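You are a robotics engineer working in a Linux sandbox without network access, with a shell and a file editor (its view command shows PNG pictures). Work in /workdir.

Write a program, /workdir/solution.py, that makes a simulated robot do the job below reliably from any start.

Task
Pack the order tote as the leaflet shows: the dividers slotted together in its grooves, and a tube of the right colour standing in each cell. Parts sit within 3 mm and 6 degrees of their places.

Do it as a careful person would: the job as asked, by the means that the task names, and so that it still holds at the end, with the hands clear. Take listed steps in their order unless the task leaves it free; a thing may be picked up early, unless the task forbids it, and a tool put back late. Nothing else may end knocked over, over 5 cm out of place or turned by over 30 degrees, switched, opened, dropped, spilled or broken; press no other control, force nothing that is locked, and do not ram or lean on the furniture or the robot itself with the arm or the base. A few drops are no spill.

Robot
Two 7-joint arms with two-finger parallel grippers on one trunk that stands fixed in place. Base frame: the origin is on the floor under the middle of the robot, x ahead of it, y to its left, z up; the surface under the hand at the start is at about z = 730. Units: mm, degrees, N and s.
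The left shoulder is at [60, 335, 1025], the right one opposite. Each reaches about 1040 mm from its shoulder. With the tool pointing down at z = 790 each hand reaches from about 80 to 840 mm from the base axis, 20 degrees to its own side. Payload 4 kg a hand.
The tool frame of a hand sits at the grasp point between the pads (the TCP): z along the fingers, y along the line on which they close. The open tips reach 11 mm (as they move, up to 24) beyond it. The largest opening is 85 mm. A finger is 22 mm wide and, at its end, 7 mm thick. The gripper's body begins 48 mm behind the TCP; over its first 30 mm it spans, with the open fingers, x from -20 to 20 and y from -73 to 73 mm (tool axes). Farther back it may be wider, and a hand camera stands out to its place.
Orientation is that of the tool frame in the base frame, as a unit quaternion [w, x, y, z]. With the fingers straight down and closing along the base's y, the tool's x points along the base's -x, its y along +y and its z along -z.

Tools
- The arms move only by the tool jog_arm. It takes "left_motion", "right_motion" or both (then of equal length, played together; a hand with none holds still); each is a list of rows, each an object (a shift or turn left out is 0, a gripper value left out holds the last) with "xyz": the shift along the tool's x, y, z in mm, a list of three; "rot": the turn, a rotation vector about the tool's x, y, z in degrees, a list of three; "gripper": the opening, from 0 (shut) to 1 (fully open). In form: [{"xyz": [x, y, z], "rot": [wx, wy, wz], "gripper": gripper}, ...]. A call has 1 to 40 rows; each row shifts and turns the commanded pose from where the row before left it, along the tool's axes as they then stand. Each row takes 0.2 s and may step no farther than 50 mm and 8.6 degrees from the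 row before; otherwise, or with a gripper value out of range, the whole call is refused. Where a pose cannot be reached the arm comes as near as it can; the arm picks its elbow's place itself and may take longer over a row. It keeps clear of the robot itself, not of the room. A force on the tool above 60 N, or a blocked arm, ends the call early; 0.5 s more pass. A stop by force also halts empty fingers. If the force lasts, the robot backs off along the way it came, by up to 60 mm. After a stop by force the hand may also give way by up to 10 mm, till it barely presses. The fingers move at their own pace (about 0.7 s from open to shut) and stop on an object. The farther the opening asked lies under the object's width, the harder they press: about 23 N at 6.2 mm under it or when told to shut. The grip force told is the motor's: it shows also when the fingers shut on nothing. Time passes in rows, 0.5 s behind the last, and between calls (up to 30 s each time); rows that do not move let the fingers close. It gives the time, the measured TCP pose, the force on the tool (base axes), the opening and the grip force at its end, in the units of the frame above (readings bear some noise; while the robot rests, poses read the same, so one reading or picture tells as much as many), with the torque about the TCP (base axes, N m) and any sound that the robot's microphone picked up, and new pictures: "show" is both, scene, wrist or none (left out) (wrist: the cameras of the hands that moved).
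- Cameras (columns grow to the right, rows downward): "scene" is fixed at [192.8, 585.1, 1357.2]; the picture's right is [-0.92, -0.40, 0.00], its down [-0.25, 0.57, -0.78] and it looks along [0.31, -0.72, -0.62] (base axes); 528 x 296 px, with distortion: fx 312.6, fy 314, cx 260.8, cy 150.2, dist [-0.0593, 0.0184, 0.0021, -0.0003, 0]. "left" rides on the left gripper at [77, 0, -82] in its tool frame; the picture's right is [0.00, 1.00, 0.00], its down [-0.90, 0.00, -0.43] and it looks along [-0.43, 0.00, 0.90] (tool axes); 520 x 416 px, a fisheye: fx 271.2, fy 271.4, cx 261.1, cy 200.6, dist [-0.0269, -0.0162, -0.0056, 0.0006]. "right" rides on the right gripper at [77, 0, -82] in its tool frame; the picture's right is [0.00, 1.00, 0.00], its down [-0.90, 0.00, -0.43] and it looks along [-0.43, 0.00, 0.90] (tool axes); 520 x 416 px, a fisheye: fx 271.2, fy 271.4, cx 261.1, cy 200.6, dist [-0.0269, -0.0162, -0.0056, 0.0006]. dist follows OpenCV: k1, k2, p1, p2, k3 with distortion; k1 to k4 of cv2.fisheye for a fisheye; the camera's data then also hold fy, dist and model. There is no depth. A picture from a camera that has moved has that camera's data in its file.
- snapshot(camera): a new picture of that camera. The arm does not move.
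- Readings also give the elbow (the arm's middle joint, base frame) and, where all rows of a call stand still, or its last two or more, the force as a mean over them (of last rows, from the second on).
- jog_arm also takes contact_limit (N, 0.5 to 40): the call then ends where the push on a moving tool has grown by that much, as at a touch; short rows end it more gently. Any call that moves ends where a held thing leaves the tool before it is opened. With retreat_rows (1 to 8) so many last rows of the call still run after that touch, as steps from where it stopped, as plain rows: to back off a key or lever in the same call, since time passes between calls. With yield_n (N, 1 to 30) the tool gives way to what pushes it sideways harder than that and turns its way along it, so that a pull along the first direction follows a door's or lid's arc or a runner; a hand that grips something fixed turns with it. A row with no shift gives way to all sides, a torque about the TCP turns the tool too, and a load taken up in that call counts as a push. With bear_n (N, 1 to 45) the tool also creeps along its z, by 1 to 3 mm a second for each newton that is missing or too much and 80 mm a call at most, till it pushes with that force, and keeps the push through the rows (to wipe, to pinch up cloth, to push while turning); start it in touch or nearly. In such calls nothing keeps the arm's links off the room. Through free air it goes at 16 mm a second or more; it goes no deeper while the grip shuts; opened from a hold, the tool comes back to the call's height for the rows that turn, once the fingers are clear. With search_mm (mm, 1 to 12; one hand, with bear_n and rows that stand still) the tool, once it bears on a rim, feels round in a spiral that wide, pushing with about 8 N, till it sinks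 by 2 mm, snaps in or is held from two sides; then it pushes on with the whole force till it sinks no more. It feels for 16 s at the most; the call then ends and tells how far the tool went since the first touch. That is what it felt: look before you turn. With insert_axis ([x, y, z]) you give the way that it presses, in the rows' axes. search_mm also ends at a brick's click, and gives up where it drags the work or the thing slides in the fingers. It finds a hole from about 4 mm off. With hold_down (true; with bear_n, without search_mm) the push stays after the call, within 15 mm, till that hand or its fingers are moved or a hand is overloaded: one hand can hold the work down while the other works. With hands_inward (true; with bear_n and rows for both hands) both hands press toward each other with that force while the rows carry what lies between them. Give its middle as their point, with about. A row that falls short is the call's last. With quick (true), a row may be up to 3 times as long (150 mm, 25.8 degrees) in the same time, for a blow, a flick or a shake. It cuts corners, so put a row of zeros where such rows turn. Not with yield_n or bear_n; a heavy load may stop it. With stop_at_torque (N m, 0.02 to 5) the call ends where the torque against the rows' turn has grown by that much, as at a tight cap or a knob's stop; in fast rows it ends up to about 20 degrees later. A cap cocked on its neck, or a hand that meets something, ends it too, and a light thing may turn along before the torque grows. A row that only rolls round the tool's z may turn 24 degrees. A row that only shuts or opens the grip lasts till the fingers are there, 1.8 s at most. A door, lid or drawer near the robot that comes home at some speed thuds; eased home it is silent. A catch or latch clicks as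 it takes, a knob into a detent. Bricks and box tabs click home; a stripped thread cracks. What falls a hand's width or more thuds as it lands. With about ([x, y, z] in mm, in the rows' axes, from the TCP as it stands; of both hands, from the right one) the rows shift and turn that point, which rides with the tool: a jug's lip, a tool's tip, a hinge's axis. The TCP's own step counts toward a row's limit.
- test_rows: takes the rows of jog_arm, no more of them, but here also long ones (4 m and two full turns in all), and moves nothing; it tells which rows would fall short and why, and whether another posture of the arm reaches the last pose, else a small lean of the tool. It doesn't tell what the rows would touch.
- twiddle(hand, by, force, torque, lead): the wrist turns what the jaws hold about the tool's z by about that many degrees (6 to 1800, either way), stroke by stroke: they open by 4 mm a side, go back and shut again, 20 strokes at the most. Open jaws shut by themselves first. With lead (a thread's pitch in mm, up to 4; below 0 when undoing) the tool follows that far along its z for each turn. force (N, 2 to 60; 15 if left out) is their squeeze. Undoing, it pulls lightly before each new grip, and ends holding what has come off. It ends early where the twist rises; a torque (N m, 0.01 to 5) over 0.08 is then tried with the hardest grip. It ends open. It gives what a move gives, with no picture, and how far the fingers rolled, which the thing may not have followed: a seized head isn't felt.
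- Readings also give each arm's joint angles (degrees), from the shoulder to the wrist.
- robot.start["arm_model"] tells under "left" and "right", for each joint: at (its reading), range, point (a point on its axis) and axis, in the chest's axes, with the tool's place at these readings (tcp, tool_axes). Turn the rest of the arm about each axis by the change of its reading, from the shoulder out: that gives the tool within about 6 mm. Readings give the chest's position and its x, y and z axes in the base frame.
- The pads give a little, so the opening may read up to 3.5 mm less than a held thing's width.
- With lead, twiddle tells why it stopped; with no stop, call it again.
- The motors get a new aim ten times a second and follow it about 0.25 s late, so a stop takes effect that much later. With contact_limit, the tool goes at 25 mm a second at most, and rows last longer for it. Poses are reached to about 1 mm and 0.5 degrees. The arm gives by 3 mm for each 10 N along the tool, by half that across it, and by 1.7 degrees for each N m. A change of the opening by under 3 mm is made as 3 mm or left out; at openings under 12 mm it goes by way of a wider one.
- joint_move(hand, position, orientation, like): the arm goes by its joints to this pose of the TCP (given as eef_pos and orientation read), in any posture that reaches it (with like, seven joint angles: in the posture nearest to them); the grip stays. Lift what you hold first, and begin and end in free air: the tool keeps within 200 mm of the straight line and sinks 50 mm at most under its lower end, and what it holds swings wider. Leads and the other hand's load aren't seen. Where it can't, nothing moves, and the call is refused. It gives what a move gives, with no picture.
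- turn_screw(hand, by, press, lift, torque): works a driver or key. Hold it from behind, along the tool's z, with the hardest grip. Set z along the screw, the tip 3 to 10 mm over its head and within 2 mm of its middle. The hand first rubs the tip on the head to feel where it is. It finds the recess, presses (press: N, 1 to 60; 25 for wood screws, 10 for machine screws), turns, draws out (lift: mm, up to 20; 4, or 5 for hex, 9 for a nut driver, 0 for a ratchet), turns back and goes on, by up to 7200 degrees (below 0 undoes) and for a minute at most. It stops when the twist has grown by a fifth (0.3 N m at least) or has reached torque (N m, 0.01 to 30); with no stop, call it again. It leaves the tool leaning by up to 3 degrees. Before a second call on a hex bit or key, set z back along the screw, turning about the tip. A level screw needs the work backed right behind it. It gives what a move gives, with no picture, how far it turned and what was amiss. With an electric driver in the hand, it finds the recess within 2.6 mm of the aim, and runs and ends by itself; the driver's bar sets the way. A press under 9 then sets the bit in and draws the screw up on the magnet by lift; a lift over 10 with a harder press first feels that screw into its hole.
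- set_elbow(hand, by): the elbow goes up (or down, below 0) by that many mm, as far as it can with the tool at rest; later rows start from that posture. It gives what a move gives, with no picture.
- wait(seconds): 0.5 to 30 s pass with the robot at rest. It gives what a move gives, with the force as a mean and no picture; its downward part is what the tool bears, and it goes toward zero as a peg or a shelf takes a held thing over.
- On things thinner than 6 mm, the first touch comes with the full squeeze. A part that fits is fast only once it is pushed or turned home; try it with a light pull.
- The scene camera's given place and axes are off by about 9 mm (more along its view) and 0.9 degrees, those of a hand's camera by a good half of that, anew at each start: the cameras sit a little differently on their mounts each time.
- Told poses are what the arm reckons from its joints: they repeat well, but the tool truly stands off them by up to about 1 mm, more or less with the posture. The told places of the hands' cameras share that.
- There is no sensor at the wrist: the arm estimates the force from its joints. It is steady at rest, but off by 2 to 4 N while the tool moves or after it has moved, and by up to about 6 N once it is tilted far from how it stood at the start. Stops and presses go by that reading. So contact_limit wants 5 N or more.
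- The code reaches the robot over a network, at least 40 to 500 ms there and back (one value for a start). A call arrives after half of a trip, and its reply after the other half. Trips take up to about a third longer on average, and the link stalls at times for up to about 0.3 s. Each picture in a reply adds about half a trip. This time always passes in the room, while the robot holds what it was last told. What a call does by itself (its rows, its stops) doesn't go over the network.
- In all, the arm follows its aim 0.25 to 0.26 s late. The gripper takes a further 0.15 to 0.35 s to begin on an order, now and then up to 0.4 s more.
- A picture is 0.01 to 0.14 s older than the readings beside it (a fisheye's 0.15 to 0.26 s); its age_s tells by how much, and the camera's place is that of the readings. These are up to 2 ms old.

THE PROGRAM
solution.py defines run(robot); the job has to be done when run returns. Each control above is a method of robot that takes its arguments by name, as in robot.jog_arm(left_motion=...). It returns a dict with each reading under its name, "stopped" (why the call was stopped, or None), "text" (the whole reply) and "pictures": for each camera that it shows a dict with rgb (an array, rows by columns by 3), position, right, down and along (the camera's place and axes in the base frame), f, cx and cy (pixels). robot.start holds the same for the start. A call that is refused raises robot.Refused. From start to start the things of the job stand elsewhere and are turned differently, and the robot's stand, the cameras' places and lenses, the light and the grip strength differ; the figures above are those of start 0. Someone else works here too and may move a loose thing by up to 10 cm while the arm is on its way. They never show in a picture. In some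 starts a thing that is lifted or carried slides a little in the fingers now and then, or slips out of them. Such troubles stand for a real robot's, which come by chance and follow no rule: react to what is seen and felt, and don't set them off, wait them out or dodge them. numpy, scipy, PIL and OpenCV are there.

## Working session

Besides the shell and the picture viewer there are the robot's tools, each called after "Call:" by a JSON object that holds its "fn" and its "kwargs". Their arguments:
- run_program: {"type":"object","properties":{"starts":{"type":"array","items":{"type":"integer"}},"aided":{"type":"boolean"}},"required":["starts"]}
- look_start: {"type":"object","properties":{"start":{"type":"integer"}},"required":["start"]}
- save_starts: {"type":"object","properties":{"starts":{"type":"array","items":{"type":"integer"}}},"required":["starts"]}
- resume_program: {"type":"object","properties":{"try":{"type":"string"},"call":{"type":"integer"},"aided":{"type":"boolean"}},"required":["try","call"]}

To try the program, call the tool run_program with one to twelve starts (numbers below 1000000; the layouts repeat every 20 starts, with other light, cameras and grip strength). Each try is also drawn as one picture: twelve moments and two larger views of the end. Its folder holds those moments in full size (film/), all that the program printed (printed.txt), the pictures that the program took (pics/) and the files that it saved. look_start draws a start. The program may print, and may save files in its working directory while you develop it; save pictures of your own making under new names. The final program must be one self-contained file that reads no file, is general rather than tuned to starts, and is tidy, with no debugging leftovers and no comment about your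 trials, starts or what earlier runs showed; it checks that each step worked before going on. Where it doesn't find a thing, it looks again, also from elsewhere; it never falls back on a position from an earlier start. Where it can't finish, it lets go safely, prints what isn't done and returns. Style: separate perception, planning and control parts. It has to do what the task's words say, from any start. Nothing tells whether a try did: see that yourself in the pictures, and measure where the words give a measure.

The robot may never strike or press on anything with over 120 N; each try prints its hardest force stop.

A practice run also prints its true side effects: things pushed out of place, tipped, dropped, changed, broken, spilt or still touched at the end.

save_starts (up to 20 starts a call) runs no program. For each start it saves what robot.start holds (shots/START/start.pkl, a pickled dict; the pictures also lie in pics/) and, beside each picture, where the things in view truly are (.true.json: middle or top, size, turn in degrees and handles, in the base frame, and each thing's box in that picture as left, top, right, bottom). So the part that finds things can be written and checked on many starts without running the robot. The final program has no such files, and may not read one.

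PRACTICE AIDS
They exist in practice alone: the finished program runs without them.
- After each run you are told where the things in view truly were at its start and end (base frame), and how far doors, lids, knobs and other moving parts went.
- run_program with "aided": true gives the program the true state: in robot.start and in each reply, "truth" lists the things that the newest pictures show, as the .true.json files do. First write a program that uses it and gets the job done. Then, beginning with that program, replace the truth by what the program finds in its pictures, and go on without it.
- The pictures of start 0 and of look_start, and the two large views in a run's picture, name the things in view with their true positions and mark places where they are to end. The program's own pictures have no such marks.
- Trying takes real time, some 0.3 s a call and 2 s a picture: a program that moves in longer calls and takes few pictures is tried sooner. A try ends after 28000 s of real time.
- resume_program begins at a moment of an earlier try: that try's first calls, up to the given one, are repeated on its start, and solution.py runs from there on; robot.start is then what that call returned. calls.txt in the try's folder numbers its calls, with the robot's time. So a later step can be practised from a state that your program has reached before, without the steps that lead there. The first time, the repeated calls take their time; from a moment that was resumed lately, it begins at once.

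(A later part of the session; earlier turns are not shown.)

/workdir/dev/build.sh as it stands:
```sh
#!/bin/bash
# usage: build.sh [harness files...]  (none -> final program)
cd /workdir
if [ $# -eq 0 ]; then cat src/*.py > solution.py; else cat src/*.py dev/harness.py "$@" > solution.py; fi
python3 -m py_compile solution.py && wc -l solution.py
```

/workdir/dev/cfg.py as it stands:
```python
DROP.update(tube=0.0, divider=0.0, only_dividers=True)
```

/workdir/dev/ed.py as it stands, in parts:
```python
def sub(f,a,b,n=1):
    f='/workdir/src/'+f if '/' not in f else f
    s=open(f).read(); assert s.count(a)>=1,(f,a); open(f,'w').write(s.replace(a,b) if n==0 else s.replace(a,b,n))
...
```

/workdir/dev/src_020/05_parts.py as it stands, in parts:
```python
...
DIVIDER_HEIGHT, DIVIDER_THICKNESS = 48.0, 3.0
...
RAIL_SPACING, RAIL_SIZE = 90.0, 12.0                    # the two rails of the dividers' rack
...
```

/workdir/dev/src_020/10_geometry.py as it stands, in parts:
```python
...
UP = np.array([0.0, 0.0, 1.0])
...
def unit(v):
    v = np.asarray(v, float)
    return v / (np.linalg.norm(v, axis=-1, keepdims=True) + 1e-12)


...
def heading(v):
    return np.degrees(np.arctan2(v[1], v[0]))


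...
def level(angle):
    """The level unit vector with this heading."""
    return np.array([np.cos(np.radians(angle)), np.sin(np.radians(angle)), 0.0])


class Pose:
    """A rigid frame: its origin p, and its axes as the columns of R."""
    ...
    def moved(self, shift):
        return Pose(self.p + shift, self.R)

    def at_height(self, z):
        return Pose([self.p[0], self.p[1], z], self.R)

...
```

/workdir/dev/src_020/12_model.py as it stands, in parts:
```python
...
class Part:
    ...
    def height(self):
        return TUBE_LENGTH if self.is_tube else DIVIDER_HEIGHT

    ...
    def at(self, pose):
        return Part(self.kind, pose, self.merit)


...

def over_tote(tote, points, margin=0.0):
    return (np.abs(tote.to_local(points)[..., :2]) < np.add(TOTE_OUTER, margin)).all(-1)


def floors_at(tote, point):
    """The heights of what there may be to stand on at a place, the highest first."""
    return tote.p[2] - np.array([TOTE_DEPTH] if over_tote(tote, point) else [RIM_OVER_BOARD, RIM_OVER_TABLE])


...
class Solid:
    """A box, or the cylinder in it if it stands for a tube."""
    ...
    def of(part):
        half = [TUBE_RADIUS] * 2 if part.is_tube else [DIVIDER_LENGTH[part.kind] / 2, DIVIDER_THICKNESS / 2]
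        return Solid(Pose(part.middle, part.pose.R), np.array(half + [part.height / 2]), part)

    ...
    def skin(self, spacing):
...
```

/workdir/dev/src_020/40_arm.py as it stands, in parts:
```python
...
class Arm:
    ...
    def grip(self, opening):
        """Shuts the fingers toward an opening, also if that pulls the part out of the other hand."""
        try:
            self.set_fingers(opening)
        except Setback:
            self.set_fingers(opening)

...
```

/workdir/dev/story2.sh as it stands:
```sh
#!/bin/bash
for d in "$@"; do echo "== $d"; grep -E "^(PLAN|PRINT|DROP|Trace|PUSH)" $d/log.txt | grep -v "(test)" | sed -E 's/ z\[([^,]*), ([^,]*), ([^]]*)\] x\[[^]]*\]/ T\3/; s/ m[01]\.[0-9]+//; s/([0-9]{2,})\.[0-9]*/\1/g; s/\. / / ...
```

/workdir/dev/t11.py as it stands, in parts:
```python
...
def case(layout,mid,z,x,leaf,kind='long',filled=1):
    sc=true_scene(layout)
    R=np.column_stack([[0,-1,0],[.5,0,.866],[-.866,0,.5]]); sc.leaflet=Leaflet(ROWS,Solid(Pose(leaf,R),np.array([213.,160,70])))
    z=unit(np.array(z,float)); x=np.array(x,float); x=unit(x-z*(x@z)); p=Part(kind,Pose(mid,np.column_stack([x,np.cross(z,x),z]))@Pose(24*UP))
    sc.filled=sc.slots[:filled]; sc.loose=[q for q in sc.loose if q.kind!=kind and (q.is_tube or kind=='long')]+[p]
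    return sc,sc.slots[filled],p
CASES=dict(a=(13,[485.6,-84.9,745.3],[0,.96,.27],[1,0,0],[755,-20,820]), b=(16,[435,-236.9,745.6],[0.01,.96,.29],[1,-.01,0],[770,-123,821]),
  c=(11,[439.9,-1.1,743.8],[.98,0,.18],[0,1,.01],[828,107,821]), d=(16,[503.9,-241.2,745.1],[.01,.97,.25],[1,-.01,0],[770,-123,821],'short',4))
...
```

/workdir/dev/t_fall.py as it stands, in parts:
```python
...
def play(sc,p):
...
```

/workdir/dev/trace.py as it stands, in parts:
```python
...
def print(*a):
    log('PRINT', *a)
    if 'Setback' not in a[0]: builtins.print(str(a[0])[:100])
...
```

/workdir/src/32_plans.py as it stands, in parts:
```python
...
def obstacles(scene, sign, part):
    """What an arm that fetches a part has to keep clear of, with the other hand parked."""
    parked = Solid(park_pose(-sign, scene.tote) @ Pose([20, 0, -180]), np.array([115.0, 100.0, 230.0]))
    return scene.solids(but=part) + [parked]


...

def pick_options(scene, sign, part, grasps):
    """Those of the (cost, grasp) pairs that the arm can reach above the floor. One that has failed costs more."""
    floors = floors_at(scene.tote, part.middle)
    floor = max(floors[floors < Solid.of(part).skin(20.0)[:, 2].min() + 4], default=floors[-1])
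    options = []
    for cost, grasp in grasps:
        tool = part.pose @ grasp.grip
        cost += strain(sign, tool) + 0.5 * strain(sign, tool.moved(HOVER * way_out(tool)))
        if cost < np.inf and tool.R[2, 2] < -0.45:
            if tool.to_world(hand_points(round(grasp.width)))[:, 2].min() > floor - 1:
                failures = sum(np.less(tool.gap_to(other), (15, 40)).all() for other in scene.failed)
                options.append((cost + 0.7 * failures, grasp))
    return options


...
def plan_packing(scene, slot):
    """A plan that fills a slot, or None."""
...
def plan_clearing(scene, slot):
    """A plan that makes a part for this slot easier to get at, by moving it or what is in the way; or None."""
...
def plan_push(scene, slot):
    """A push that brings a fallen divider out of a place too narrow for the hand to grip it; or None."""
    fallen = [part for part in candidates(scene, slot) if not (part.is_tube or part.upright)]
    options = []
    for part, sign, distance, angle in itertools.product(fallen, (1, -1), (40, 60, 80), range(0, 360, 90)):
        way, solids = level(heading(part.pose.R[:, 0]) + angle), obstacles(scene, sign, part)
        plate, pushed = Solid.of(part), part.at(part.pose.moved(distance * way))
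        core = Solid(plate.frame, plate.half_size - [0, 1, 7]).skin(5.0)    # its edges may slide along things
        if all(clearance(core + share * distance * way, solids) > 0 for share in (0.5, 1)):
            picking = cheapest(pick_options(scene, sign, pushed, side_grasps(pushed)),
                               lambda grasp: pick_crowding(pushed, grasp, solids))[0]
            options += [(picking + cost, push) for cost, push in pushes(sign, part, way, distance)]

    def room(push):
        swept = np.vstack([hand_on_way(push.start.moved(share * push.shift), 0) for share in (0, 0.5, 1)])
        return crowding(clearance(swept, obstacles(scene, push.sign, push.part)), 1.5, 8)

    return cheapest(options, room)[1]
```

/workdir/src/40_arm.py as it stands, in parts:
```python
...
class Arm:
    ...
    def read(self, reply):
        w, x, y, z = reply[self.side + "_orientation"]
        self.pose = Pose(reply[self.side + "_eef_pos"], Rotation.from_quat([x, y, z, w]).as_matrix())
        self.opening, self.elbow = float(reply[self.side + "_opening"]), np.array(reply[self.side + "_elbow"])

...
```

```bash
cd /workdir && cat src/23_dividers.py src/25_observe.py
```

```text
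# ----------------------------------------------------------------------------------------------
# Perception: dividers
# ----------------------------------------------------------------------------------------------


def in_sight(view, points, tote):
    """Which points a view shows, with neither the hand nor a wall of the tote in the way."""
    eye, local = tote.to_local(view.pose.p), tote.to_local(points)
    at_rim = eye[:2] + (local[..., :2] - eye[:2]) * (eye[2] / (eye[2] - local[..., 2:]))
    enters, passes = (np.abs(at_rim) < TOTE_INNER).all(-1), (np.abs(at_rim) > TOTE_OUTER).any(-1)
    return view.sees(points) & ((local[..., 2] > 0) | np.where(over_tote(tote, points), enters, passes))


def plate_border(kind, spacing):
    """A divider's border, each point with the way into the plate."""
    corners = plate_corners(kind)
    ways = unit(np.roll(corners, -1, 0) - corners)
    return Edges.join(Edges.line(corners[k - 1] + 4 * ways[k - 1], corners[k] - 4 * ways[k - 1], ways[k], CARD, spacing)
                      for k in range(4))


def top_strip(kind):
    """Both edges of a divider's lit top, which is all that shows well of it inside the tote."""
    end = np.array([DIVIDER_LENGTH[kind] / 2 - 5, 0, 0])
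    sides = np.array([[0, -1, 0], [0, 1, 0]]) * DIVIDER_THICKNESS / 2
    return Edges.join(Edges.line(side - end, side + end, unit(-side), LIT_CARD, 4.0) for side in sides)


def plate_outline(kind, tote):
    """The outline function of a divider: its silhouette. Standing, its shadowed foot gives way to its lit top."""
    border, strip = plate_border(kind, 4.0), top_strip(kind)

    def outline(view, pose):
        eye = pose.to_local(view.pose.p)
        across = unit(np.cross(border.tangents, border.points - eye))
        depth = (across * border.toward).sum(1)
        across *= np.where(depth < 0, -1, 1)[:, None]
        faces = np.sign(across) * [0, DIVIDER_THICKNESS / 2, 0]
        edges = Edges(border.points - faces, border.tangents, across, border.mix)
        edges = edges.where((np.abs(depth) > 0.12) | (border.toward[:, 0] == 0))
        standing = pose.R[2, 2] > 0.998 and pose.p[2] < tote.p[2] + 15
        if standing and over_tote(tote, pose.p):
            edges = strip
        elif standing:
            edges = Edges.join([edges.where(edges.points[:, 2] > 10 - DIVIDER_HEIGHT),
                                strip.where(strip.points[:, 1] * eye[1] > 0)])
        return edges.where(in_sight(view, pose.to_world(edges.points), tote))

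    return outline


def plate_merit(views, taken, tote, kind, middles, turns, margin):
    """For many poses of a divider: how well there is card inside its border and none outside of it."""
    border = plate_border(kind, 13.0)
    points, tangents, inward = (np.einsum("nij,kj->nki", turns, v) for v in
                                (border.points + DIVIDER_HEIGHT / 2 * UP, border.tangents, border.toward))
    points += middles[:, None]
    ends = border.toward[:, :1] != 0
    total, weight = 0.0, 0.0
    for view, known in zip(views, taken):
        across = unit(np.cross(tangents, points - view.pose.p))
        across *= np.where((across * inward).sum(-1, keepdims=True) < 0, -1, 1)
        inner = view.project(points + margin * inward)
        outer = view.project(points - (margin + 1.5) * np.where(ends, inward, across))
        seen = in_sight(view, points, tote) * (1 - 0.8 * sample(known, inner))
        beyond = sample(view.card, outer) * (1 - 0.6 * sample(known, outer))
        total += (seen * sample(view.card, inner) * (1 - beyond)).sum(1)
        weight += seen.sum(1)
    return total / np.maximum(weight, 0.5 * len(views) * len(border.points))


def search_plate(views, taken, tote, kind, middle, yaw):
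    """The best pose for a divider about a place and heading, by ever finer random trials."""
    chance, count = np.random.default_rng(0), 500
    middles = middle + chance.normal(size=(count, 3)) * [14, 6, 8] @ turn(yaw * UP).T
    turns = turn(yaw * UP) @ turn(chance.normal(size=(count, 1)) * [0, 8, 0]) @ turn(
        chance.uniform(-90, 90, (count, 1)) * [1, 0, 0])
    corners = plate_corners(kind) + DIVIDER_HEIGHT / 2 * UP
    for size in 0.75 ** np.arange(9):
        sunk = np.maximum(tote.p[2] - RIM_OVER_TABLE - 2 - middles[:, 2] - (turns[:, 2] @ corners.T).min(1), 0)
        merit = plate_merit(views, taken, tote, kind, middles, turns, 1.5 + 5 * size) - 0.02 * sunk
        order = np.argsort(-merit)[:25]
        best = Part(kind, Pose(middles[order[0]], turns[order[0]]) @ Pose(DIVIDER_HEIGHT / 2 * UP), merit[order[0]])
        parents = np.tile(order, 10)
        jitter = size * chance.normal(size=(len(parents), 6)) * (np.arange(len(parents)) >= len(order))[:, None]
        middles = middles[parents] + np.einsum("nij,nj->ni", turns[parents], jitter[:, :3] * [7, 4, 5])
        turns = turns[parents] @ turn(jitter[:, 3:] * [12, 4, 3])
    return best


def slot_contrast(views, divider):
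    """How clearly the slots show where they belong: in a long divider's top edge, in a short one's bottom edge."""
    places, depths = ((-PITCH, 0, PITCH), (6, 18)) if divider.kind == "long" else ((-PITCH / 2, PITCH / 2), (30, 42))
    points = np.array([[[(x + aside, 0, -z) for aside in (-6, 0, 6)] for z in np.linspace(*depths, 6)] for x in places])
    points, contrast = divider.pose.to_world(points), 0.0
    for view in views:
        shade = np.log(sample(view.rgb, view.project(points)) + 5).mean(1)
        dips = np.minimum(np.abs(shade[:, 1] - shade[:, 0]).max(1), np.abs(shade[:, 1] - shade[:, 2]).max(1))
        contrast += np.minimum(dips, 0.3) @ view.sees(points).all((1, 2))
    return contrast


def refit_divider(views, divider, tote, freedom=ANY_MOVE):
    return Part(divider.kind, *fit_pose(views, plate_outline(divider.kind, tote), divider.pose, freedom, (4, 3, 2.5)))


def settled_divider(views, taken, tote, guess):
    """Fits a roughly placed divider and tells its top edge. Standing or lying flat on a floor is preferred."""
    free = refit_divider(views, guess, tote)
    flipped = free.at(free.pose @ Pose(-DIVIDER_HEIGHT * UP, turn([180, 0, 0])))
    free = max(free, flipped, key=lambda way: slot_contrast(views, way) + 0.05 * way.pose.R[2, 2]
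               + 0.6 * way.pose.R[2, 2] ** 5)
    along, floors, rests = level(heading(free.pose.R[:, 0])), floors_at(tote, free.middle), []
    if free.tilt < 12 and abs(free.pose.p[2] - floors[0] - DIVIDER_HEIGHT) < 9:
        rests.append(Pose(free.pose.p, turn(heading(along) * UP)).at_height(floors[0] + DIVIDER_HEIGHT))
    if abs(free.pose.R[2, 1]) > 0.985:
        normal = np.sign(free.pose.R[2, 1]) * UP
        flat = Pose(free.pose.p, np.column_stack([along, normal, np.cross(along, normal)]))
        heights = np.append(floors, floors[0] + RAIL_SIZE) + DIVIDER_THICKNESS / 2
        rests += [flat.at_height(height) for height in heights if abs(height - free.middle[2]) < 5]
    fits = [free] + [refit_divider(views, free.at(pose), tote, SLIDE) for pose in rests]
    merits = plate_merit(views, taken, tote, free.kind, np.array([fit.middle for fit in fits]),
                         np.array([fit.pose.R for fit in fits]), 2.5)
    best = np.argmax(merits + [0.1 * (fit is not free) + 0.1 * fit.upright for fit in fits])
    return Part(free.kind, fits[best].pose, merits[best])


def hidden_by(view, dividers):
    image = view.silhouette(divider.pose.to_world(plate_corners(divider.kind)) for divider in dividers)
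    return cv2.dilate(image, np.ones((9, 9), np.uint8)).astype(np.float32)


def find_dividers(views, tote, middle, span, known, kinds):
    """The dividers within span of a point, other than the known ones. kinds lists those that there may be."""
    pitch, kinds, found = 3.0, list(kinds), []
    table = plane_grid(Pose(middle).at_height(tote.p[2] - RIM_OVER_TABLE), span, span, pitch)
    space = table[:, :, None] + np.arange(1.5, 100, 4.5)[:, None] * UP
    pixels, seen = [view.project(space) for view in views], np.array([in_sight(view, space, tote) for view in views])
    hull = np.where(seen, [sample(view.card, at) for view, at in zip(views, pixels)], 1).min(0) * (seen.sum(0) >= 3)
    yaws, bars = np.arange(0, 180, 7.5), []
    for yaw in yaws:
        offsets = np.abs(plane_grid(Pose([0, 0, 0]), 54, 54, pitch) @ turn(yaw * UP))
        bars.append((offsets[..., 0] < 52) * ramp(offsets[..., 1], 7, 2))
    for _ in range(len(kinds) + 3):
        taken = [hidden_by(view, known + found) for view in views]
        fresh = hull * ((seen * [1 - sample(image, at) for image, at in zip(taken, pixels)]).sum(0) > 1.5)
        plan = np.minimum(fresh.sum(2), 8)
        ridges = np.array([cv2.filter2D(plan, -1, bar / bar.sum(), borderType=cv2.BORDER_CONSTANT) for bar in bars])
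        k, i, j = np.unravel_index(ridges.argmax(), ridges.shape)
        if ridges[k, i, j] < 0.8 or not kinds:
            break
        offsets = np.abs((table - table[i, j]) @ turn(yaws[k] * UP))
        ridge = (offsets[..., 0] < 70) & (offsets[..., 1] < 8)
        seed = np.average(space[ridge].reshape(-1, 3), 0, fresh[ridge].ravel())
        guess = max((search_plate(views, taken, tote, kind, seed, yaws[k]) for kind in sorted(set(kinds))),
                    key=lambda guess: guess.merit)
        hull[ridge] = 0
        divider = settled_divider(views, taken, tote, guess) if guess.merit > 0.45 else None
        if divider and divider.merit > 0.52:
            found.append(divider)
            kinds.remove(divider.kind)
    return found


# ----------------------------------------------------------------------------------------------
# Perception: keeping the scene up to date
# ----------------------------------------------------------------------------------------------


def refit_part(views, part, tote, freedom=None):
    """The part as the views show it close to where it should be, or None."""
    if part.is_tube:
        seen = refit_tube(views, part, (SHIFT if part.upright else SLIDE) if freedom is None else freedom)
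        return seen if seen.merit > 0.55 else None
    seen = refit_divider(views, part, tote, SLIDE if freedom is None else freedom)
    return seen if seen.merit > 0.5 else None


def shown_at(views, place, tote):
    """The part as the views show it, if it sits at this place; else None."""
    pitching = np.r_[0, 0, 0, place.pose.R[:, 1]]
    seen = refit_part(views, place, tote, SHIFT if place.is_tube else np.vstack([SLIDE_AND_RISE, pitching]))
    return seen if seen and sits_at(seen, place) else None


def shown_in_hand(views, part, tote):
    """A part that the other hand holds up, as the views show it. A divider may have swung between the pads."""
    if part.is_tube:
        return refit_part(views, part, tote, SHIFT_AND_RISE) or part
    freedom = np.vstack([SLIDE_AND_RISE, np.r_[0, 0, 0, part.pose.R[:, 0]]])
    pose, merit = fit_pose(views, plate_outline(part.kind, tote), part.pose, freedom, (14, 9, 6, 4, 2.5))
    return part.at(pose) if merit > 0.4 else part


def still_standing(views, divider, tote):
    """A divider that stood, as the views show it if it has hardly moved since; else None."""
    seen = refit_part(views, divider, tote)
    return seen if seen and np.linalg.norm(seen.middle - divider.middle) < 5 else None


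def is_phantom(part, solids):
    """Whether a tube would stand in the middle of one of the solids, so that it cannot be there."""
    return part.is_tube and any(Solid.of(part).gaps(solid.skin(8.0)).min() < -7 for solid in solids
                                if solid.gaps(part.middle) < TUBE_LENGTH)


def enter(scene, part):
    """Enters a part that was just seen: as packed, as a better sight of a known one, or as a new one."""
    slot = scene.slot_of(part)
    if slot:
        scene.filled += [slot] * (slot not in scene.filled)
        return
    same = [other for other in scene.loose
            if other.is_tube and part.is_tube and np.linalg.norm(other.pose.p - part.pose.p) < 25]
    others = [Solid.of(other) for other in scene.parts() if other not in same]
    if all(part.merit > other.merit for other in same) and not is_phantom(part, others + scene.tote_walls()):
        scene.loose = [other for other in scene.loose if other not in same] + [part]


def observe(scene, views, point):
    """Enters what several views of a point show around it, and strikes out what they no longer show there."""
    def covered(place, radius, count):
        return (np.linalg.norm((place - point)[:2]) < radius and scene.leaflet.stand.gaps(place) > 5
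                and sum(bool(view.sees(place)) for view in views) >= count)

    earlier = [part for part in scene.loose
               if (covered(part.pose.p, 170, 3) if part.is_tube else covered(part.middle, 125, 3))]
    scene.loose = [part for part in scene.loose if part not in earlier]
    stood = {part: still_standing(views, part, scene.tote) for part in earlier if part.upright and not part.is_tube}
    scene.loose += filter(None, stood.values())
    for place in [scene.in_base(slot) for slot in scene.slots if not slot.is_tube and slot not in scene.filled]:
        if covered(place.pose.p, 170, 2) and shown_at(views, place, scene.tote):
            enter(scene, place)
    known = [part for part in scene.parts() if not part.is_tube]
    kinds = [kind for kind in scene.unaccounted() if kind in DIVIDER_LENGTH]
    for part in find_dividers(views, scene.tote, point, 210, known, kinds) if kinds and len(views) > 2 else []:
        if covered(part.middle, 160, 3):
            enter(scene, part)
    for part, seen in stood.items():
        if not seen and part.kind in scene.unaccounted():
            scene.loose.append(part)    # it may be hidden by one that leans on it
    for part in find_tubes(views, scene.tote, lambda place: covered(place, 240, 2)):
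        enter(scene, part)
```

```bash
cd /workdir && cat dev/ed.py && cat > /tmp/e.py <<'E'
exec(open('/workdir/dev/ed.py').read())
sub('23_dividers.py','''    along, floors, rests = level(heading(free.pose.R[:, 0])), floors_at(tote, free.middle), []
''','''    along, floors, rests = level(heading(free.pose.R[:, 0])), floors_at(tote, free.middle), []
    sunk = floors[0] - Solid.of(free).skin(60.0)[:, 2].min()
    if 0 < sunk < 4:
        free = free.at(free.pose.moved(sunk * UP))
''')
sub('23_dividers.py','''        normal = np.sign(free.pose.R[2, 1]) * UP
        flat = Pose(free.pose.p, np.column_stack([along, normal, np.cross(along, normal)]))
        heights = np.append(floors, floors[0] + RAIL_SIZE) + DIVIDER_THICKNESS / 2
        rests += [flat.at_height(height) for height in heights if abs(height - free.middle[2]) < 5]
''','''        flats = [laid_flat(free, floor) for floor in (*floors, floors[0] + RAIL_SIZE)]
        rests += [flat.pose for flat in flats if abs(flat.middle[2] - free.middle[2]) < 5]
''')
sub('12_model.py','''def over_tote(''','''def laid_flat(divider, floor):
    """A tilted divider as it would lie on a floor of this height."""
    along, normal = level(heading(divider.pose.R[:, 0])), np.copysign(1, divider.pose.R[2, 1]) * UP
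    middle = Pose(divider.middle, np.column_stack([along, normal, np.cross(along, normal)]))
    return divider.at(middle.at_height(floor + DIVIDER_THICKNESS / 2) @ Pose(DIVIDER_HEIGHT / 2 * UP))


def over_tote(''')
sub('32_plans.py','''def pick_options(scene, sign, part, grasps):
    """Those of the (cost, grasp) pairs that the arm can reach above the floor. One that has failed costs more."""
    floors = floors_at(scene.tote, part.middle)
    floor = max(floors[floors < Solid.of(part).skin(20.0)[:, 2].min() + 4], default=floors[-1])
    options = []
''','''def floor_under(scene, part):
    floors = floors_at(scene.tote, part.middle)
    return max(floors[floors < Solid.of(part).skin(20.0)[:, 2].min() + 4], default=floors[-1])


def pick_options(scene, sign, part, grasps):
    """Those of the (cost, grasp) pairs that the arm can reach above the floor. One that has failed costs more."""
    floor, options = floor_under(scene, part), []
''')
sub('32_plans.py','''(40, 60, 80), range(0, 360, 90)):
        way, solids = level(heading(part.pose.R[:, 0]) + angle), obstacles(scene, sign, part)
        plate, pushed = Solid.of(part), part.at(part.pose.moved(distance * way))
''','''(40, 60, 85, 115), range(0, 360, 90)):
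        way, solids = level(heading(part.pose.R[:, 0]) + angle), obstacles(scene, sign, part)
        plate, pushed = Solid.of(part), laid_flat(part.at(part.pose.moved(distance * way)), floor_under(scene, part))
''')
E
python3 /tmp/e.py && cat >> dev/t11.py <<'E'
def solve(sc,slot):
    out=[]
    for step in range(6):
        p=plan_packing(sc,slot) or plan_clearing(sc,slot)
        if p is None:
            q=plan_push(sc,slot)
            if q: out.append('push'+str(q.shift.round())); sc.loose.remove(q.part); sc.loose.append(laid_flat(q.part.at(q.part.pose.moved(q.shift-8*unit(q.shift))),739)); continue
        if p is None: out.append('NONE'); break
        out.append('LR'[p.sign<0]+('H' if p.handover else 'aside' if p.place.upright else 'shift%d/%d'%(p.place.pose.p[0],p.grasp.grip.p[0])))
        try: play(sc,p)
        except Setback as e: out.append('ROUTE'); break
        if slot in sc.filled: break
    return out
E
sed -i 's/^if ARG:$/if 0:/' dev/t11.py && cat >> dev/t11.py <<'E'
for k in ARG:
    for raise_ in (0,1):
        sc,slot,p=case(*CASES[k]); t0=time.time()
        if raise_: p.pose=p.pose.moved((739-Solid.of(p).skin(60.)[:,2].min())*UP)
        print(k,raise_,solve(sc,slot),'%.0fs'%(time.time()-t0),flush=True)
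E
dev/build.sh; python3 dev/t11.py a b c d
```

```text
def sub(f,a,b,n=1):
    f='/workdir/src/'+f if '/' not in f else f
    s=open(f).read(); assert s.count(a)>=1,(f,a); open(f,'w').write(s.replace(a,b) if n==0 else s.replace(a,b,n))
def between(f,a,b,new):
    f='/workdir/src/'+f if '/' not in f else f
    s=open(f).read(); i=s.index(a); j=s.index(b,i) if b else len(s); open(f,'w').write(s[:i]+new+s[j:])
2220 solution.py
a 0 ['push[50.  0.  0.]', 'Rshift43/38', 'RH'] 8s
a 1 ['Rshift79/56', 'RH'] 5s
b 0 ['push[-50.   1.   0.]', 'Rshift43/-56', 'RH'] 8s
b 1 ['push[-50.   1.   0.]', 'Rshift43/-56', 'RH'] 8s
c 0 ['push[  0. -50.   0.]', 'Rshift43/-38', 'RH'] 9s
c 1 ['Rshift79/-56', 'RH'] 7s
d 0 ['push[50. -1.  0.]', 'Rshift43/0', 'RH'] 5s
d 1 ['Rshift43/25', 'RH'] 4s
```

```bash
cd /workdir && dev/build.sh dev/trace.py dev/drops.py dev/cfg.py dev/flats.py && cat dev/flats.py dev/drops.py && awk 'length>120 {print FILENAME": "FNR": "length}' src/*.py
```

```text
2328 solution.py
# drops each divider, leant, over the lane between tote and rack (dev only)
_put = Packer.put; LAID = set()
def put(self, arm, slot, seat):
    if slot in self.scene.slots and not slot.is_tube and slot not in LAID:
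        LAID.add(slot)
        lane = RNG.random() < 0.65
        spot = self.scene.tote.to_world([RNG.uniform(-50, 50), -135, 50] if lane else [RNG.uniform(-135, -120), RNG.uniform(-130, 0), 30])
        yaw = (-180 if lane else -90) + RNG.uniform(-12, 12)
        T = tool_pose(spot, yaw, 30 * level(yaw) * (-1 if lane else 1))
        if strain(arm.sign, T) > 0.5: return _put(self, arm, slot, seat)
        self.go(arm, T); arm.set_fingers(30); log('DROP', name_of(slot), 'row', T.p.round())
        raise Setback('(test) dropped a ' + name_of(slot))
    return _put(self, arm, slot, seat)
Packer.put = put
# deliberately lets go of loads while carrying them, to practise the recoveries (dev only)
import random
RNG = random.Random(); DROP = dict(tube=0.45, divider=0.0, only_dividers=False, at_lift=0.65); DROPPED = Counter()
_travel0 = Arm._travel
def _travel(self, rows, show):
    if self.load and SPY[0].tag == 'seat' and show == 'wrist':
        key = len(self.scene.filled); DROPPED[key] += 1
        if DROPPED[key] == 1 and RNG.random() < DROP['tube' if self.load.is_tube else 'divider']:
            first = next(i for i, r in enumerate(rows) if r is self.STILL)
            k = max(0, first - RNG.randint(0, 2)) if RNG.random() < DROP['at_lift'] else RNG.randint(first, max(first, len(rows) - 4))
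            load, self.load = self.load, None
            rows = [dict(r) for r in rows[:min(k + 5, 39)]]; rows[k]['gripper'] = (self.opening + 12) / 85
            self._jog(rows); self._jog([{'gripper': 0.0}]); self.aim = self.pose
            log('DROP', name_of(load), 'row', k, self.pose.p.round())
            raise Setback('(test) dropped a ' + name_of(load))
    return _travel0(self, rows, show)
Arm._travel = _travel
_undone = Packer.undone
Packer.undone = lambda self: [s for s in _undone(self) if not (DROP['only_dividers'] and s.is_tube)]
src/12_model.py: 235: 121
src/32_plans.py: 57: 121
src/32_plans.py: 97: 121
src/32_plans.py: 147: 126
src/41_packer.py: 31: 126
src/41_packer.py: 89: 123
src/41_packer.py: 144: 125
src/41_packer.py: 164: 125
src/41_packer.py: 233: 122
```

Call:
{"fn": "run_program", "kwargs": {"starts": [511,513,516,510], "aided": true}}

```text
start 511: the program ran to its end; ended at 1354 s after 502 calls; force stops 0; side effects: none; picture: runs/026_start511/film.png
truly, at the start (base frame, mm): long divider middle [460.0, -175.0, 763.0], turned -90.0 degrees; long divider middle [595.0, -175.0, 763.0], turned -90.0 degrees; short divider middle [415.0, -175.0, 763.0], turned -90.0 degrees; short divider middle [505.0, -175.0, 763.0], turned -90.0 degrees; short divider middle [550.0, -175.0, 763.0], turned -90.0 degrees; red capped tube middle [610.0, 375.0, 777.0], turned -42.0 degrees; red capped tube middle [470.0, 376.0, 777.0], turned -55.0 degrees; blue capped tube middle [469.0, 238.0, 777.0], turned -34.0 degrees; green capped tube middle [469.0, 306.0, 777.0], turned -77.0 degrees; yellow capped tube middle [542.0, 239.0, 777.0], turned -70.0 degrees; red capped tube middle [540.0, 310.0, 777.0], turned -91.0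 degrees; blue capped tube middle [612.0, 240.0, 777.0], turned -108.0 degrees; blue capped tube middle [610.0, 309.0, 777.0], turned -73.0 degrees; yellow capped tube middle [400.0, 374.0, 777.0], turned -118.0 degrees; yellow capped tube middle [540.0, 374.0, 777.0], turned -69.0 degrees; red capped tube middle [399.0, 240.0, 777.0], turned -67.0 degrees
truly, at the end (base frame, mm): long divider middle [560.0, 76.0, 767.0], turned -90.0 degrees; long divider middle [518.0, 76.0, 767.0], turned 90.0 degrees; short divider middle [510.0, -66.0, 744.0], turned -6.0 degrees; short divider middle [539.0, 119.0, 767.0], turned 0.0 degrees; short divider middle [555.0, -41.0, 746.0], turned 174.0 degrees; red capped tube middle [610.0, 375.0, 777.0], turned -42.0 degrees; red capped tube middle [470.0, 376.0, 777.0], turned -55.0 degrees; blue capped tube middle [469.0, 238.0, 777.0], turned -34.0 degrees; green capped tube middle [468.0, 306.0, 777.0], turned -77.0 degrees; yellow capped tube middle [542.0, 239.0, 777.0], turned -70.0 degrees; red capped tube middle [540.0, 310.0, 777.0], turned -91.0 degrees; blue capped tube middle [612.0, 240.0, 777.0], turned -108.0 degrees; blue capped tube middle [610.0, 309.0, 777.0], turned -73.0 degrees; yellow capped tube middle [400.0, 374.0, 777.0], turned -118.0 degrees; yellow capped tube middle [540.0, 374.0, 777.0], turned -69.0 degrees; red capped tube middle [399.0, 240.0, 777.0], turned -67.0 degrees
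Stopped: a short divider could not be brought into its place.
Not finished. Still to be packed: short divider, short divider.

start 513: the program ran to its end; ended at 1990 s after 872 calls; force stops 0; side effects: none; picture: runs/026_start513/film.png
truly, at the start (base frame, mm): long divider middle [360.0, -225.0, 763.0], turned -90.0 degrees; long divider middle [495.0, -225.0, 763.0], turned -90.0 degrees; short divider middle [315.0, -225.0, 763.0], turned -90.0 degrees; short divider middle [405.0, -225.0, 763.0], turned -90.0 degrees; short divider middle [450.0, -225.0, 763.0], turned -90.0 degrees; red capped tube middle [613.0, 278.0, 768.0], turned 84.0 degrees; red capped tube middle [370.0, 326.0, 777.0], turned -55.0 degrees; blue capped tube middle [369.0, 188.0, 777.0], turned -34.0 degrees; green capped tube middle [369.0, 256.0, 777.0], turned -77.0 degrees; yellow capped tube middle [432.0, 158.0, 777.0], turned 46.0 degrees; red capped tube middle [440.0, 259.0, 777.0], turned -91.0 degrees; blue capped tube middle [512.0, 190.0, 777.0], turned -108.0 degrees; blue capped tube middle [510.0, 259.0, 777.0], turned -73.0 degrees; yellow capped tube middle [300.0, 324.0, 777.0], turned -118.0 degrees; yellow capped tube middle [440.0, 324.0, 777.0], turned -69.0 degrees; red capped tube middle [299.0, 190.0, 777.0], turned -67.0 degrees
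truly, at the end (base frame, mm): long divider middle [314.0, -49.0, 803.0], turned 89.0 degrees; long divider middle [319.0, -23.0, 767.0], turned -48.0 degrees; short divider middle [315.0, -225.0, 763.0], turned -90.0 degrees; short divider middle [405.0, -225.0, 763.0], turned -90.0 degrees; short divider middle [450.0, -225.0, 763.0], turned -90.0 degrees; red capped tube middle [613.0, 278.0, 768.0], turned 84.0 degrees; red capped tube middle [370.0, 326.0, 777.0], turned -55.0 degrees; blue capped tube middle [369.0, 188.0, 777.0], turned -34.0 degrees; green capped tube middle [369.0, 256.0, 777.0], turned -77.0 degrees; yellow capped tube middle [432.0, 158.0, 777.0], turned 46.0 degrees; red capped tube middle [440.0, 259.0, 777.0], turned -91.0 degrees; blue capped tube middle [512.0, 190.0, 777.0], turned -108.0 degrees; blue capped tube middle [510.0, 259.0, 777.0], turned -73.0 degrees; yellow capped tube middle [300.0, 324.0, 777.0], turned -118.0 degrees; yellow capped tube middle [440.0, 324.0, 777.0], turned -69.0 degrees; red capped tube middle [299.0, 190.0, 777.0], turned -67.0 degrees
Stopped: a long divider could not be brought into its place.
Not finished. Still to be packed: long divider, short divider, short divider, short divider.

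start 516: the program ran to its end; ended at 2285 s after 1035 calls; force stops 0; side effects: none; picture: runs/026_start516/film.png
truly, at the start (base frame, mm): long divider middle [360.0, -375.0, 763.0], turned -90.0 degrees; long divider middle [495.0, -375.0, 763.0], turned -90.0 degrees; short divider middle [315.0, -375.0, 763.0], turned -90.0 degrees; short divider middle [405.0, -375.0, 763.0], turned -90.0 degrees; short divider middle [450.0, -375.0, 763.0], turned -90.0 degrees; red capped tube middle [619.0, 201.0, 768.0], turned 99.0 degrees; red capped tube middle [370.0, 176.0, 777.0], turned -55.0 degrees; blue capped tube middle [369.0, 38.0, 777.0], turned -34.0 degrees; green capped tube middle [369.0, 106.0, 777.0], turned -77.0 degrees; yellow capped tube middle [442.0, 39.0, 777.0], turned -70.0 degrees; red capped tube middle [440.0, 110.0, 777.0], turned -91.0 degrees; blue capped tube middle [512.0, 40.0, 777.0], turned -108.0 degrees; blue capped tube middle [510.0, 109.0, 777.0], turned -73.0 degrees; yellow capped tube middle [300.0, 174.0, 777.0], turned -118.0 degrees; yellow capped tube middle [440.0, 174.0, 777.0], turned -69.0 degrees; red capped tube middle [299.0, 40.0, 777.0], turned -67.0 degrees
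truly, at the end (base frame, mm): long divider middle [419.0, -125.0, 767.0], turned 90.0 degrees; long divider middle [461.0, -126.0, 767.0], turned -90.0 degrees; short divider middle [316.0, -371.0, 770.0], turned 90.0 degrees; short divider middle [311.0, -380.0, 775.0], turned 89.0 degrees; red capped tube middle [619.0, 201.0, 768.0], turned 99.0 degrees; red capped tube middle [370.0, 176.0, 777.0], turned -55.0 degrees; blue capped tube middle [369.0, 38.0, 777.0], turned -34.0 degrees; green capped tube middle [369.0, 106.0, 777.0], turned -77.0 degrees; yellow capped tube middle [442.0, 39.0, 777.0], turned -70.0 degrees; red capped tube middle [440.0, 110.0, 777.0], turned -91.0 degrees; blue capped tube middle [512.0, 40.0, 777.0], turned -108.0 degrees; blue capped tube middle [510.0, 109.0, 777.0], turned -73.0 degrees; yellow capped tube middle [300.0, 174.0, 777.0], turned -118.0 degrees; yellow capped tube middle [440.0, 174.0, 777.0], turned -69.0 degrees; red capped tube middle [299.0, 40.0, 777.0], turned -67.0 degrees; green capped tube middle [299.0, 107.0, 777.0], turned -95.0 degrees
Stopped: a short divider could not be brought into its place.
Not finished. Still to be packed: short divider, short divider.

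start 510: the program ran to its end; ended at 1681 s after 769 calls; force stops 0; side effects: none; picture: runs/026_start510/film.png
truly, at the start (base frame, mm): long divider middle [410.0, -325.0, 763.0], turned -90.0 degrees; long divider middle [545.0, -325.0, 763.0], turned -90.0 degrees; short divider middle [365.0, -325.0, 763.0], turned -90.0 degrees; short divider middle [455.0, -325.0, 763.0], turned -90.0 degrees; short divider middle [500.0, -325.0, 763.0], turned -90.0 degrees; red capped tube middle [560.0, 225.0, 777.0], turned -42.0 degrees; red capped tube middle [420.0, 226.0, 777.0], turned -55.0 degrees; blue capped tube middle [419.0, 88.0, 777.0], turned -34.0 degrees; green capped tube middle [419.0, 156.0, 777.0], turned -77.0 degrees; yellow capped tube middle [492.0, 89.0, 777.0], turned -70.0 degrees; red capped tube middle [490.0, 160.0, 777.0], turned -91.0 degrees; blue capped tube middle [562.0, 90.0, 777.0], turned -108.0 degrees; blue capped tube middle [560.0, 159.0, 777.0], turned -73.0 degrees; yellow capped tube middle [350.0, 224.0, 777.0], turned -118.0 degrees; yellow capped tube middle [490.0, 224.0, 777.0], turned -69.0 degrees; red capped tube middle [349.0, 90.0, 777.0], turned -67.0 degrees
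truly, at the end (base frame, mm): long divider middle [271.0, -436.0, 764.0], turned 166.0 degrees; long divider middle [281.0, -395.0, 767.0], turned 166.0 degrees; short divider middle [316.0, -426.0, 774.0], turned -104.0 degrees; short divider middle [297.0, -277.0, 743.0], turned 165.0 degrees; short divider middle [393.0, -443.0, 740.0], turned -103.0 degrees; red capped tube middle [559.0, 223.0, 777.0], turned -42.0 degrees; red capped tube middle [419.0, 225.0, 777.0], turned -55.0 degrees; blue capped tube middle [419.0, 86.0, 777.0], turned -34.0 degrees; green capped tube middle [418.0, 155.0, 777.0], turned -77.0 degrees; yellow capped tube middle [491.0, 88.0, 777.0], turned -70.0 degrees; red capped tube middle [489.0, 158.0, 777.0], turned -91.0 degrees; blue capped tube middle [561.0, 88.0, 777.0], turned -108.0 degrees; blue capped tube middle [559.0, 158.0, 777.0], turned -73.0 degrees; yellow capped tube middle [350.0, 223.0, 777.0], turned -118.0 degrees; yellow capped tube middle [489.0, 223.0, 777.0], turned -69.0 degrees; red capped tube middle [348.0, 89.0, 777.0], turned -67.0 degrees
Stopped: a short divider could not be brought into its place.
Not finished. Still to be packed: short divider, short divider, short divider.
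```

```bash
cd /workdir && W=2600 dev/story2.sh runs/026_*
```

```text
== runs/026_start510
-1 long[544 -326 763 ]->[21 0 -2] ;DROP long;-1 long[410 -326 763 ]->[21 0 -2] ;-1 long[462 -184 747] T0.29->[80 -251 -40] grip [-74 -13 -20] ;!the fingers missed a long.;-1 long[464 -191 750 ] T0.33->[80 -251 -40] grip [-74 -12 -20] ;!the fingers missed a long.;-1 long[466 -201 740] T0.0->[-115 -251 -40] grip [-74 -20 -24] ;!slipr;-1 long[406 -330 752] T0.0->[-21 0 -2] grip [-79 -13 -24] HO;2 !does not go into its place.;-1 long[364 -124 763 ]->[-21 0 -2] ;!does not stand where it was put.;1 long[463 -117 776] T0.99->[-21 0 -2] ;!the tote is not where it was.;!does not go into its place.;1 long[339 -177 797 ] T0.96->[-21 0 -2] ;!does not stand where it was put.;1 long[340 -175 773] T1.0->[-21 0 -2] ;!does not stand where it was put.;-1 short[453 -327 763 ]->[0 42 -2] ;DROP short;-1 short[498 -327 763 ]->[0 42 -2] ;!does not go into its place.;-1 short[362 -329 763 ]->[0 42 -2] ;2 !does not go into its place.;14 !the tote is not where it was.;!Stopped: could not be brought into its place.;!Not finished Still to be packed: short, short divider, short divider.;

== runs/026_start511
-1 long[594 -174 763 ]->[21 0 -2] ;DROP long;-1 long[459 -175 763 ]->[21 0 -2] ;-1 long[514 -35 747] T0.29->[66 -250 -40] grip [-74 -15 -21] ;!the fingers missed a long.;-1 long[516 -37 747] T0.28->[78 -250 -40] grip [-74 -13 -20] ;-1 long[594 -173 752] T0.0->[-21 0 -2] grip [-79 13 -24] HO;-1 short[549 -175 763 ]->[0 42 -2] ;DROP short;-1 short[505 -176 763 ]->[0 42 -2] ;-1 short[414 -175 763 ]->[0 0 -2] ;DROP short;-1 short[502 -45 751] T0.39->[90 -250 -40] grip [-54 -10 -20] ;!the fingers missed a short.;-1 short[504 -55 746] T0.24->[-12 -249 -40] grip [-54 -20 -24] ;!the fingers missed a short.;-1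 short[523 -84 832] T0.94->[0 0 -2] ;!the fingers missed a short.;2 !no short can be taken.;1 short[505 -52 747] T0.23->[78 -250 -40] grip [-59 -14 -21] ;!the fingers missed a short.;3 !no short can be taken.;!Stopped: could not be brought into its place.;!Not finished Still to be packed: short, short divider.;

== runs/026_start513
-1 long[495 -225 763 ]->[21 0 -2] ;-1 long[361 -225 763 ]->[-21 0 -2] ;DROP long;-1 long[391 -104 746] T0.16->[80 -251 -40] grip [-56 -16 -21] ;!is caught.;-1 long[395 -115 740] T0.0->[44 -251 -40] grip [-38 -20 -24] ;!slipr;1 long[395 -114 740] T0.0->[92 -251 -40] grip [-56 -20 -24] ;-1 long[505 -226 752] T0.0->[-21 0 -2] grip [-79 13 -24] HO;2 !does not go into its place.;!the left hand cannot reach [166 307 944].;!the left hand cannot reach [151 382 943].;!the left hand cannot reach [24 380 974].;!the left hand cannot reach [166 306 944].;!the left hand cannot reach [152 382 943].;!the left hand cannot reach [24 380 974].;!the left hand cannot reach [166 306 944].;!the left hand cannot reach [152 382 943].;!the left hand cannot reach [24 381 974].;!the left hand cannot reach [166 306 944].;!Stopped: could not be brought into its place.;!Not finished Still to be packed: long, short divider, short divider, short divider.;

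== runs/026_start516
-1 long[495 -376 763]->[21 0 -2] ;-1 long[360 -375 763 ]->[-21 0 -2] ;DROP long;-1 long[462 -235 747] T0.3->[80 -251 -40] grip [74 -12 -20] ;!the fingers missed a long.;-1 long[462 -242 746] T0.27->[80 -251 -40] grip [74 -15 -21] ;!the fingers missed a long.;-1 long[462 -249 745] T0.21->[80 -251 -40] grip [-65 15 -21] ;!the fingers missed a long.;-1 long[462 -255 740] T0.0->[44 -251 -40] grip [-65 20 -24] ;!slipr;-1 long[459 -258 740] T0.0->[92 -251 -40] grip [-65 20 -24] ;!slipr;-1 long[460 -255 740] T0.0->[92 -251 -40] grip [-65 20 -24] ;!slipr;-1 long[459 -254 740] T0.0->[92 -251 -40] grip [-65 20 -24] ;-1 long[506 -378 752] T0.0->[-21 0 -2] grip [79 13 -24] HO;-1 short[450 -375 763 ]->[0 42 -2] ;DROP short;-1 short[404 -375 763 ]->[0 42 -2] ;-1 short[315 -375 763 ]->[0 0 -2] ;DROP short;-1 short[364 -245 740] T0.0->[-103 -251 -40] grip [25 20 -24] ;-1 short[358 -369 752] T0.0->[0 0 -2] grip [-46 -18 -24] HO;!does not go into its place.;!does not stand where it was put.;-1 short[313 -228 763 ]->[0 0 -2] ;!is not where it was.;-1 short[314 -228 763 ]->[0 0 -2] ;!is not where it was.;-1 short[314 -227 763 ]->[0 0 -2] ;2 !does not go into its place.;-1 short[314 -228 763 ]->[0 0 -2] ;!is not where it was.;-1 short[314 -369 774] T1.0->[0 0 -2] ;2 !does not go into its place.;!Stopped: could not be brought into its place.;!Not finished Still to be packed: short, short divider.;
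```

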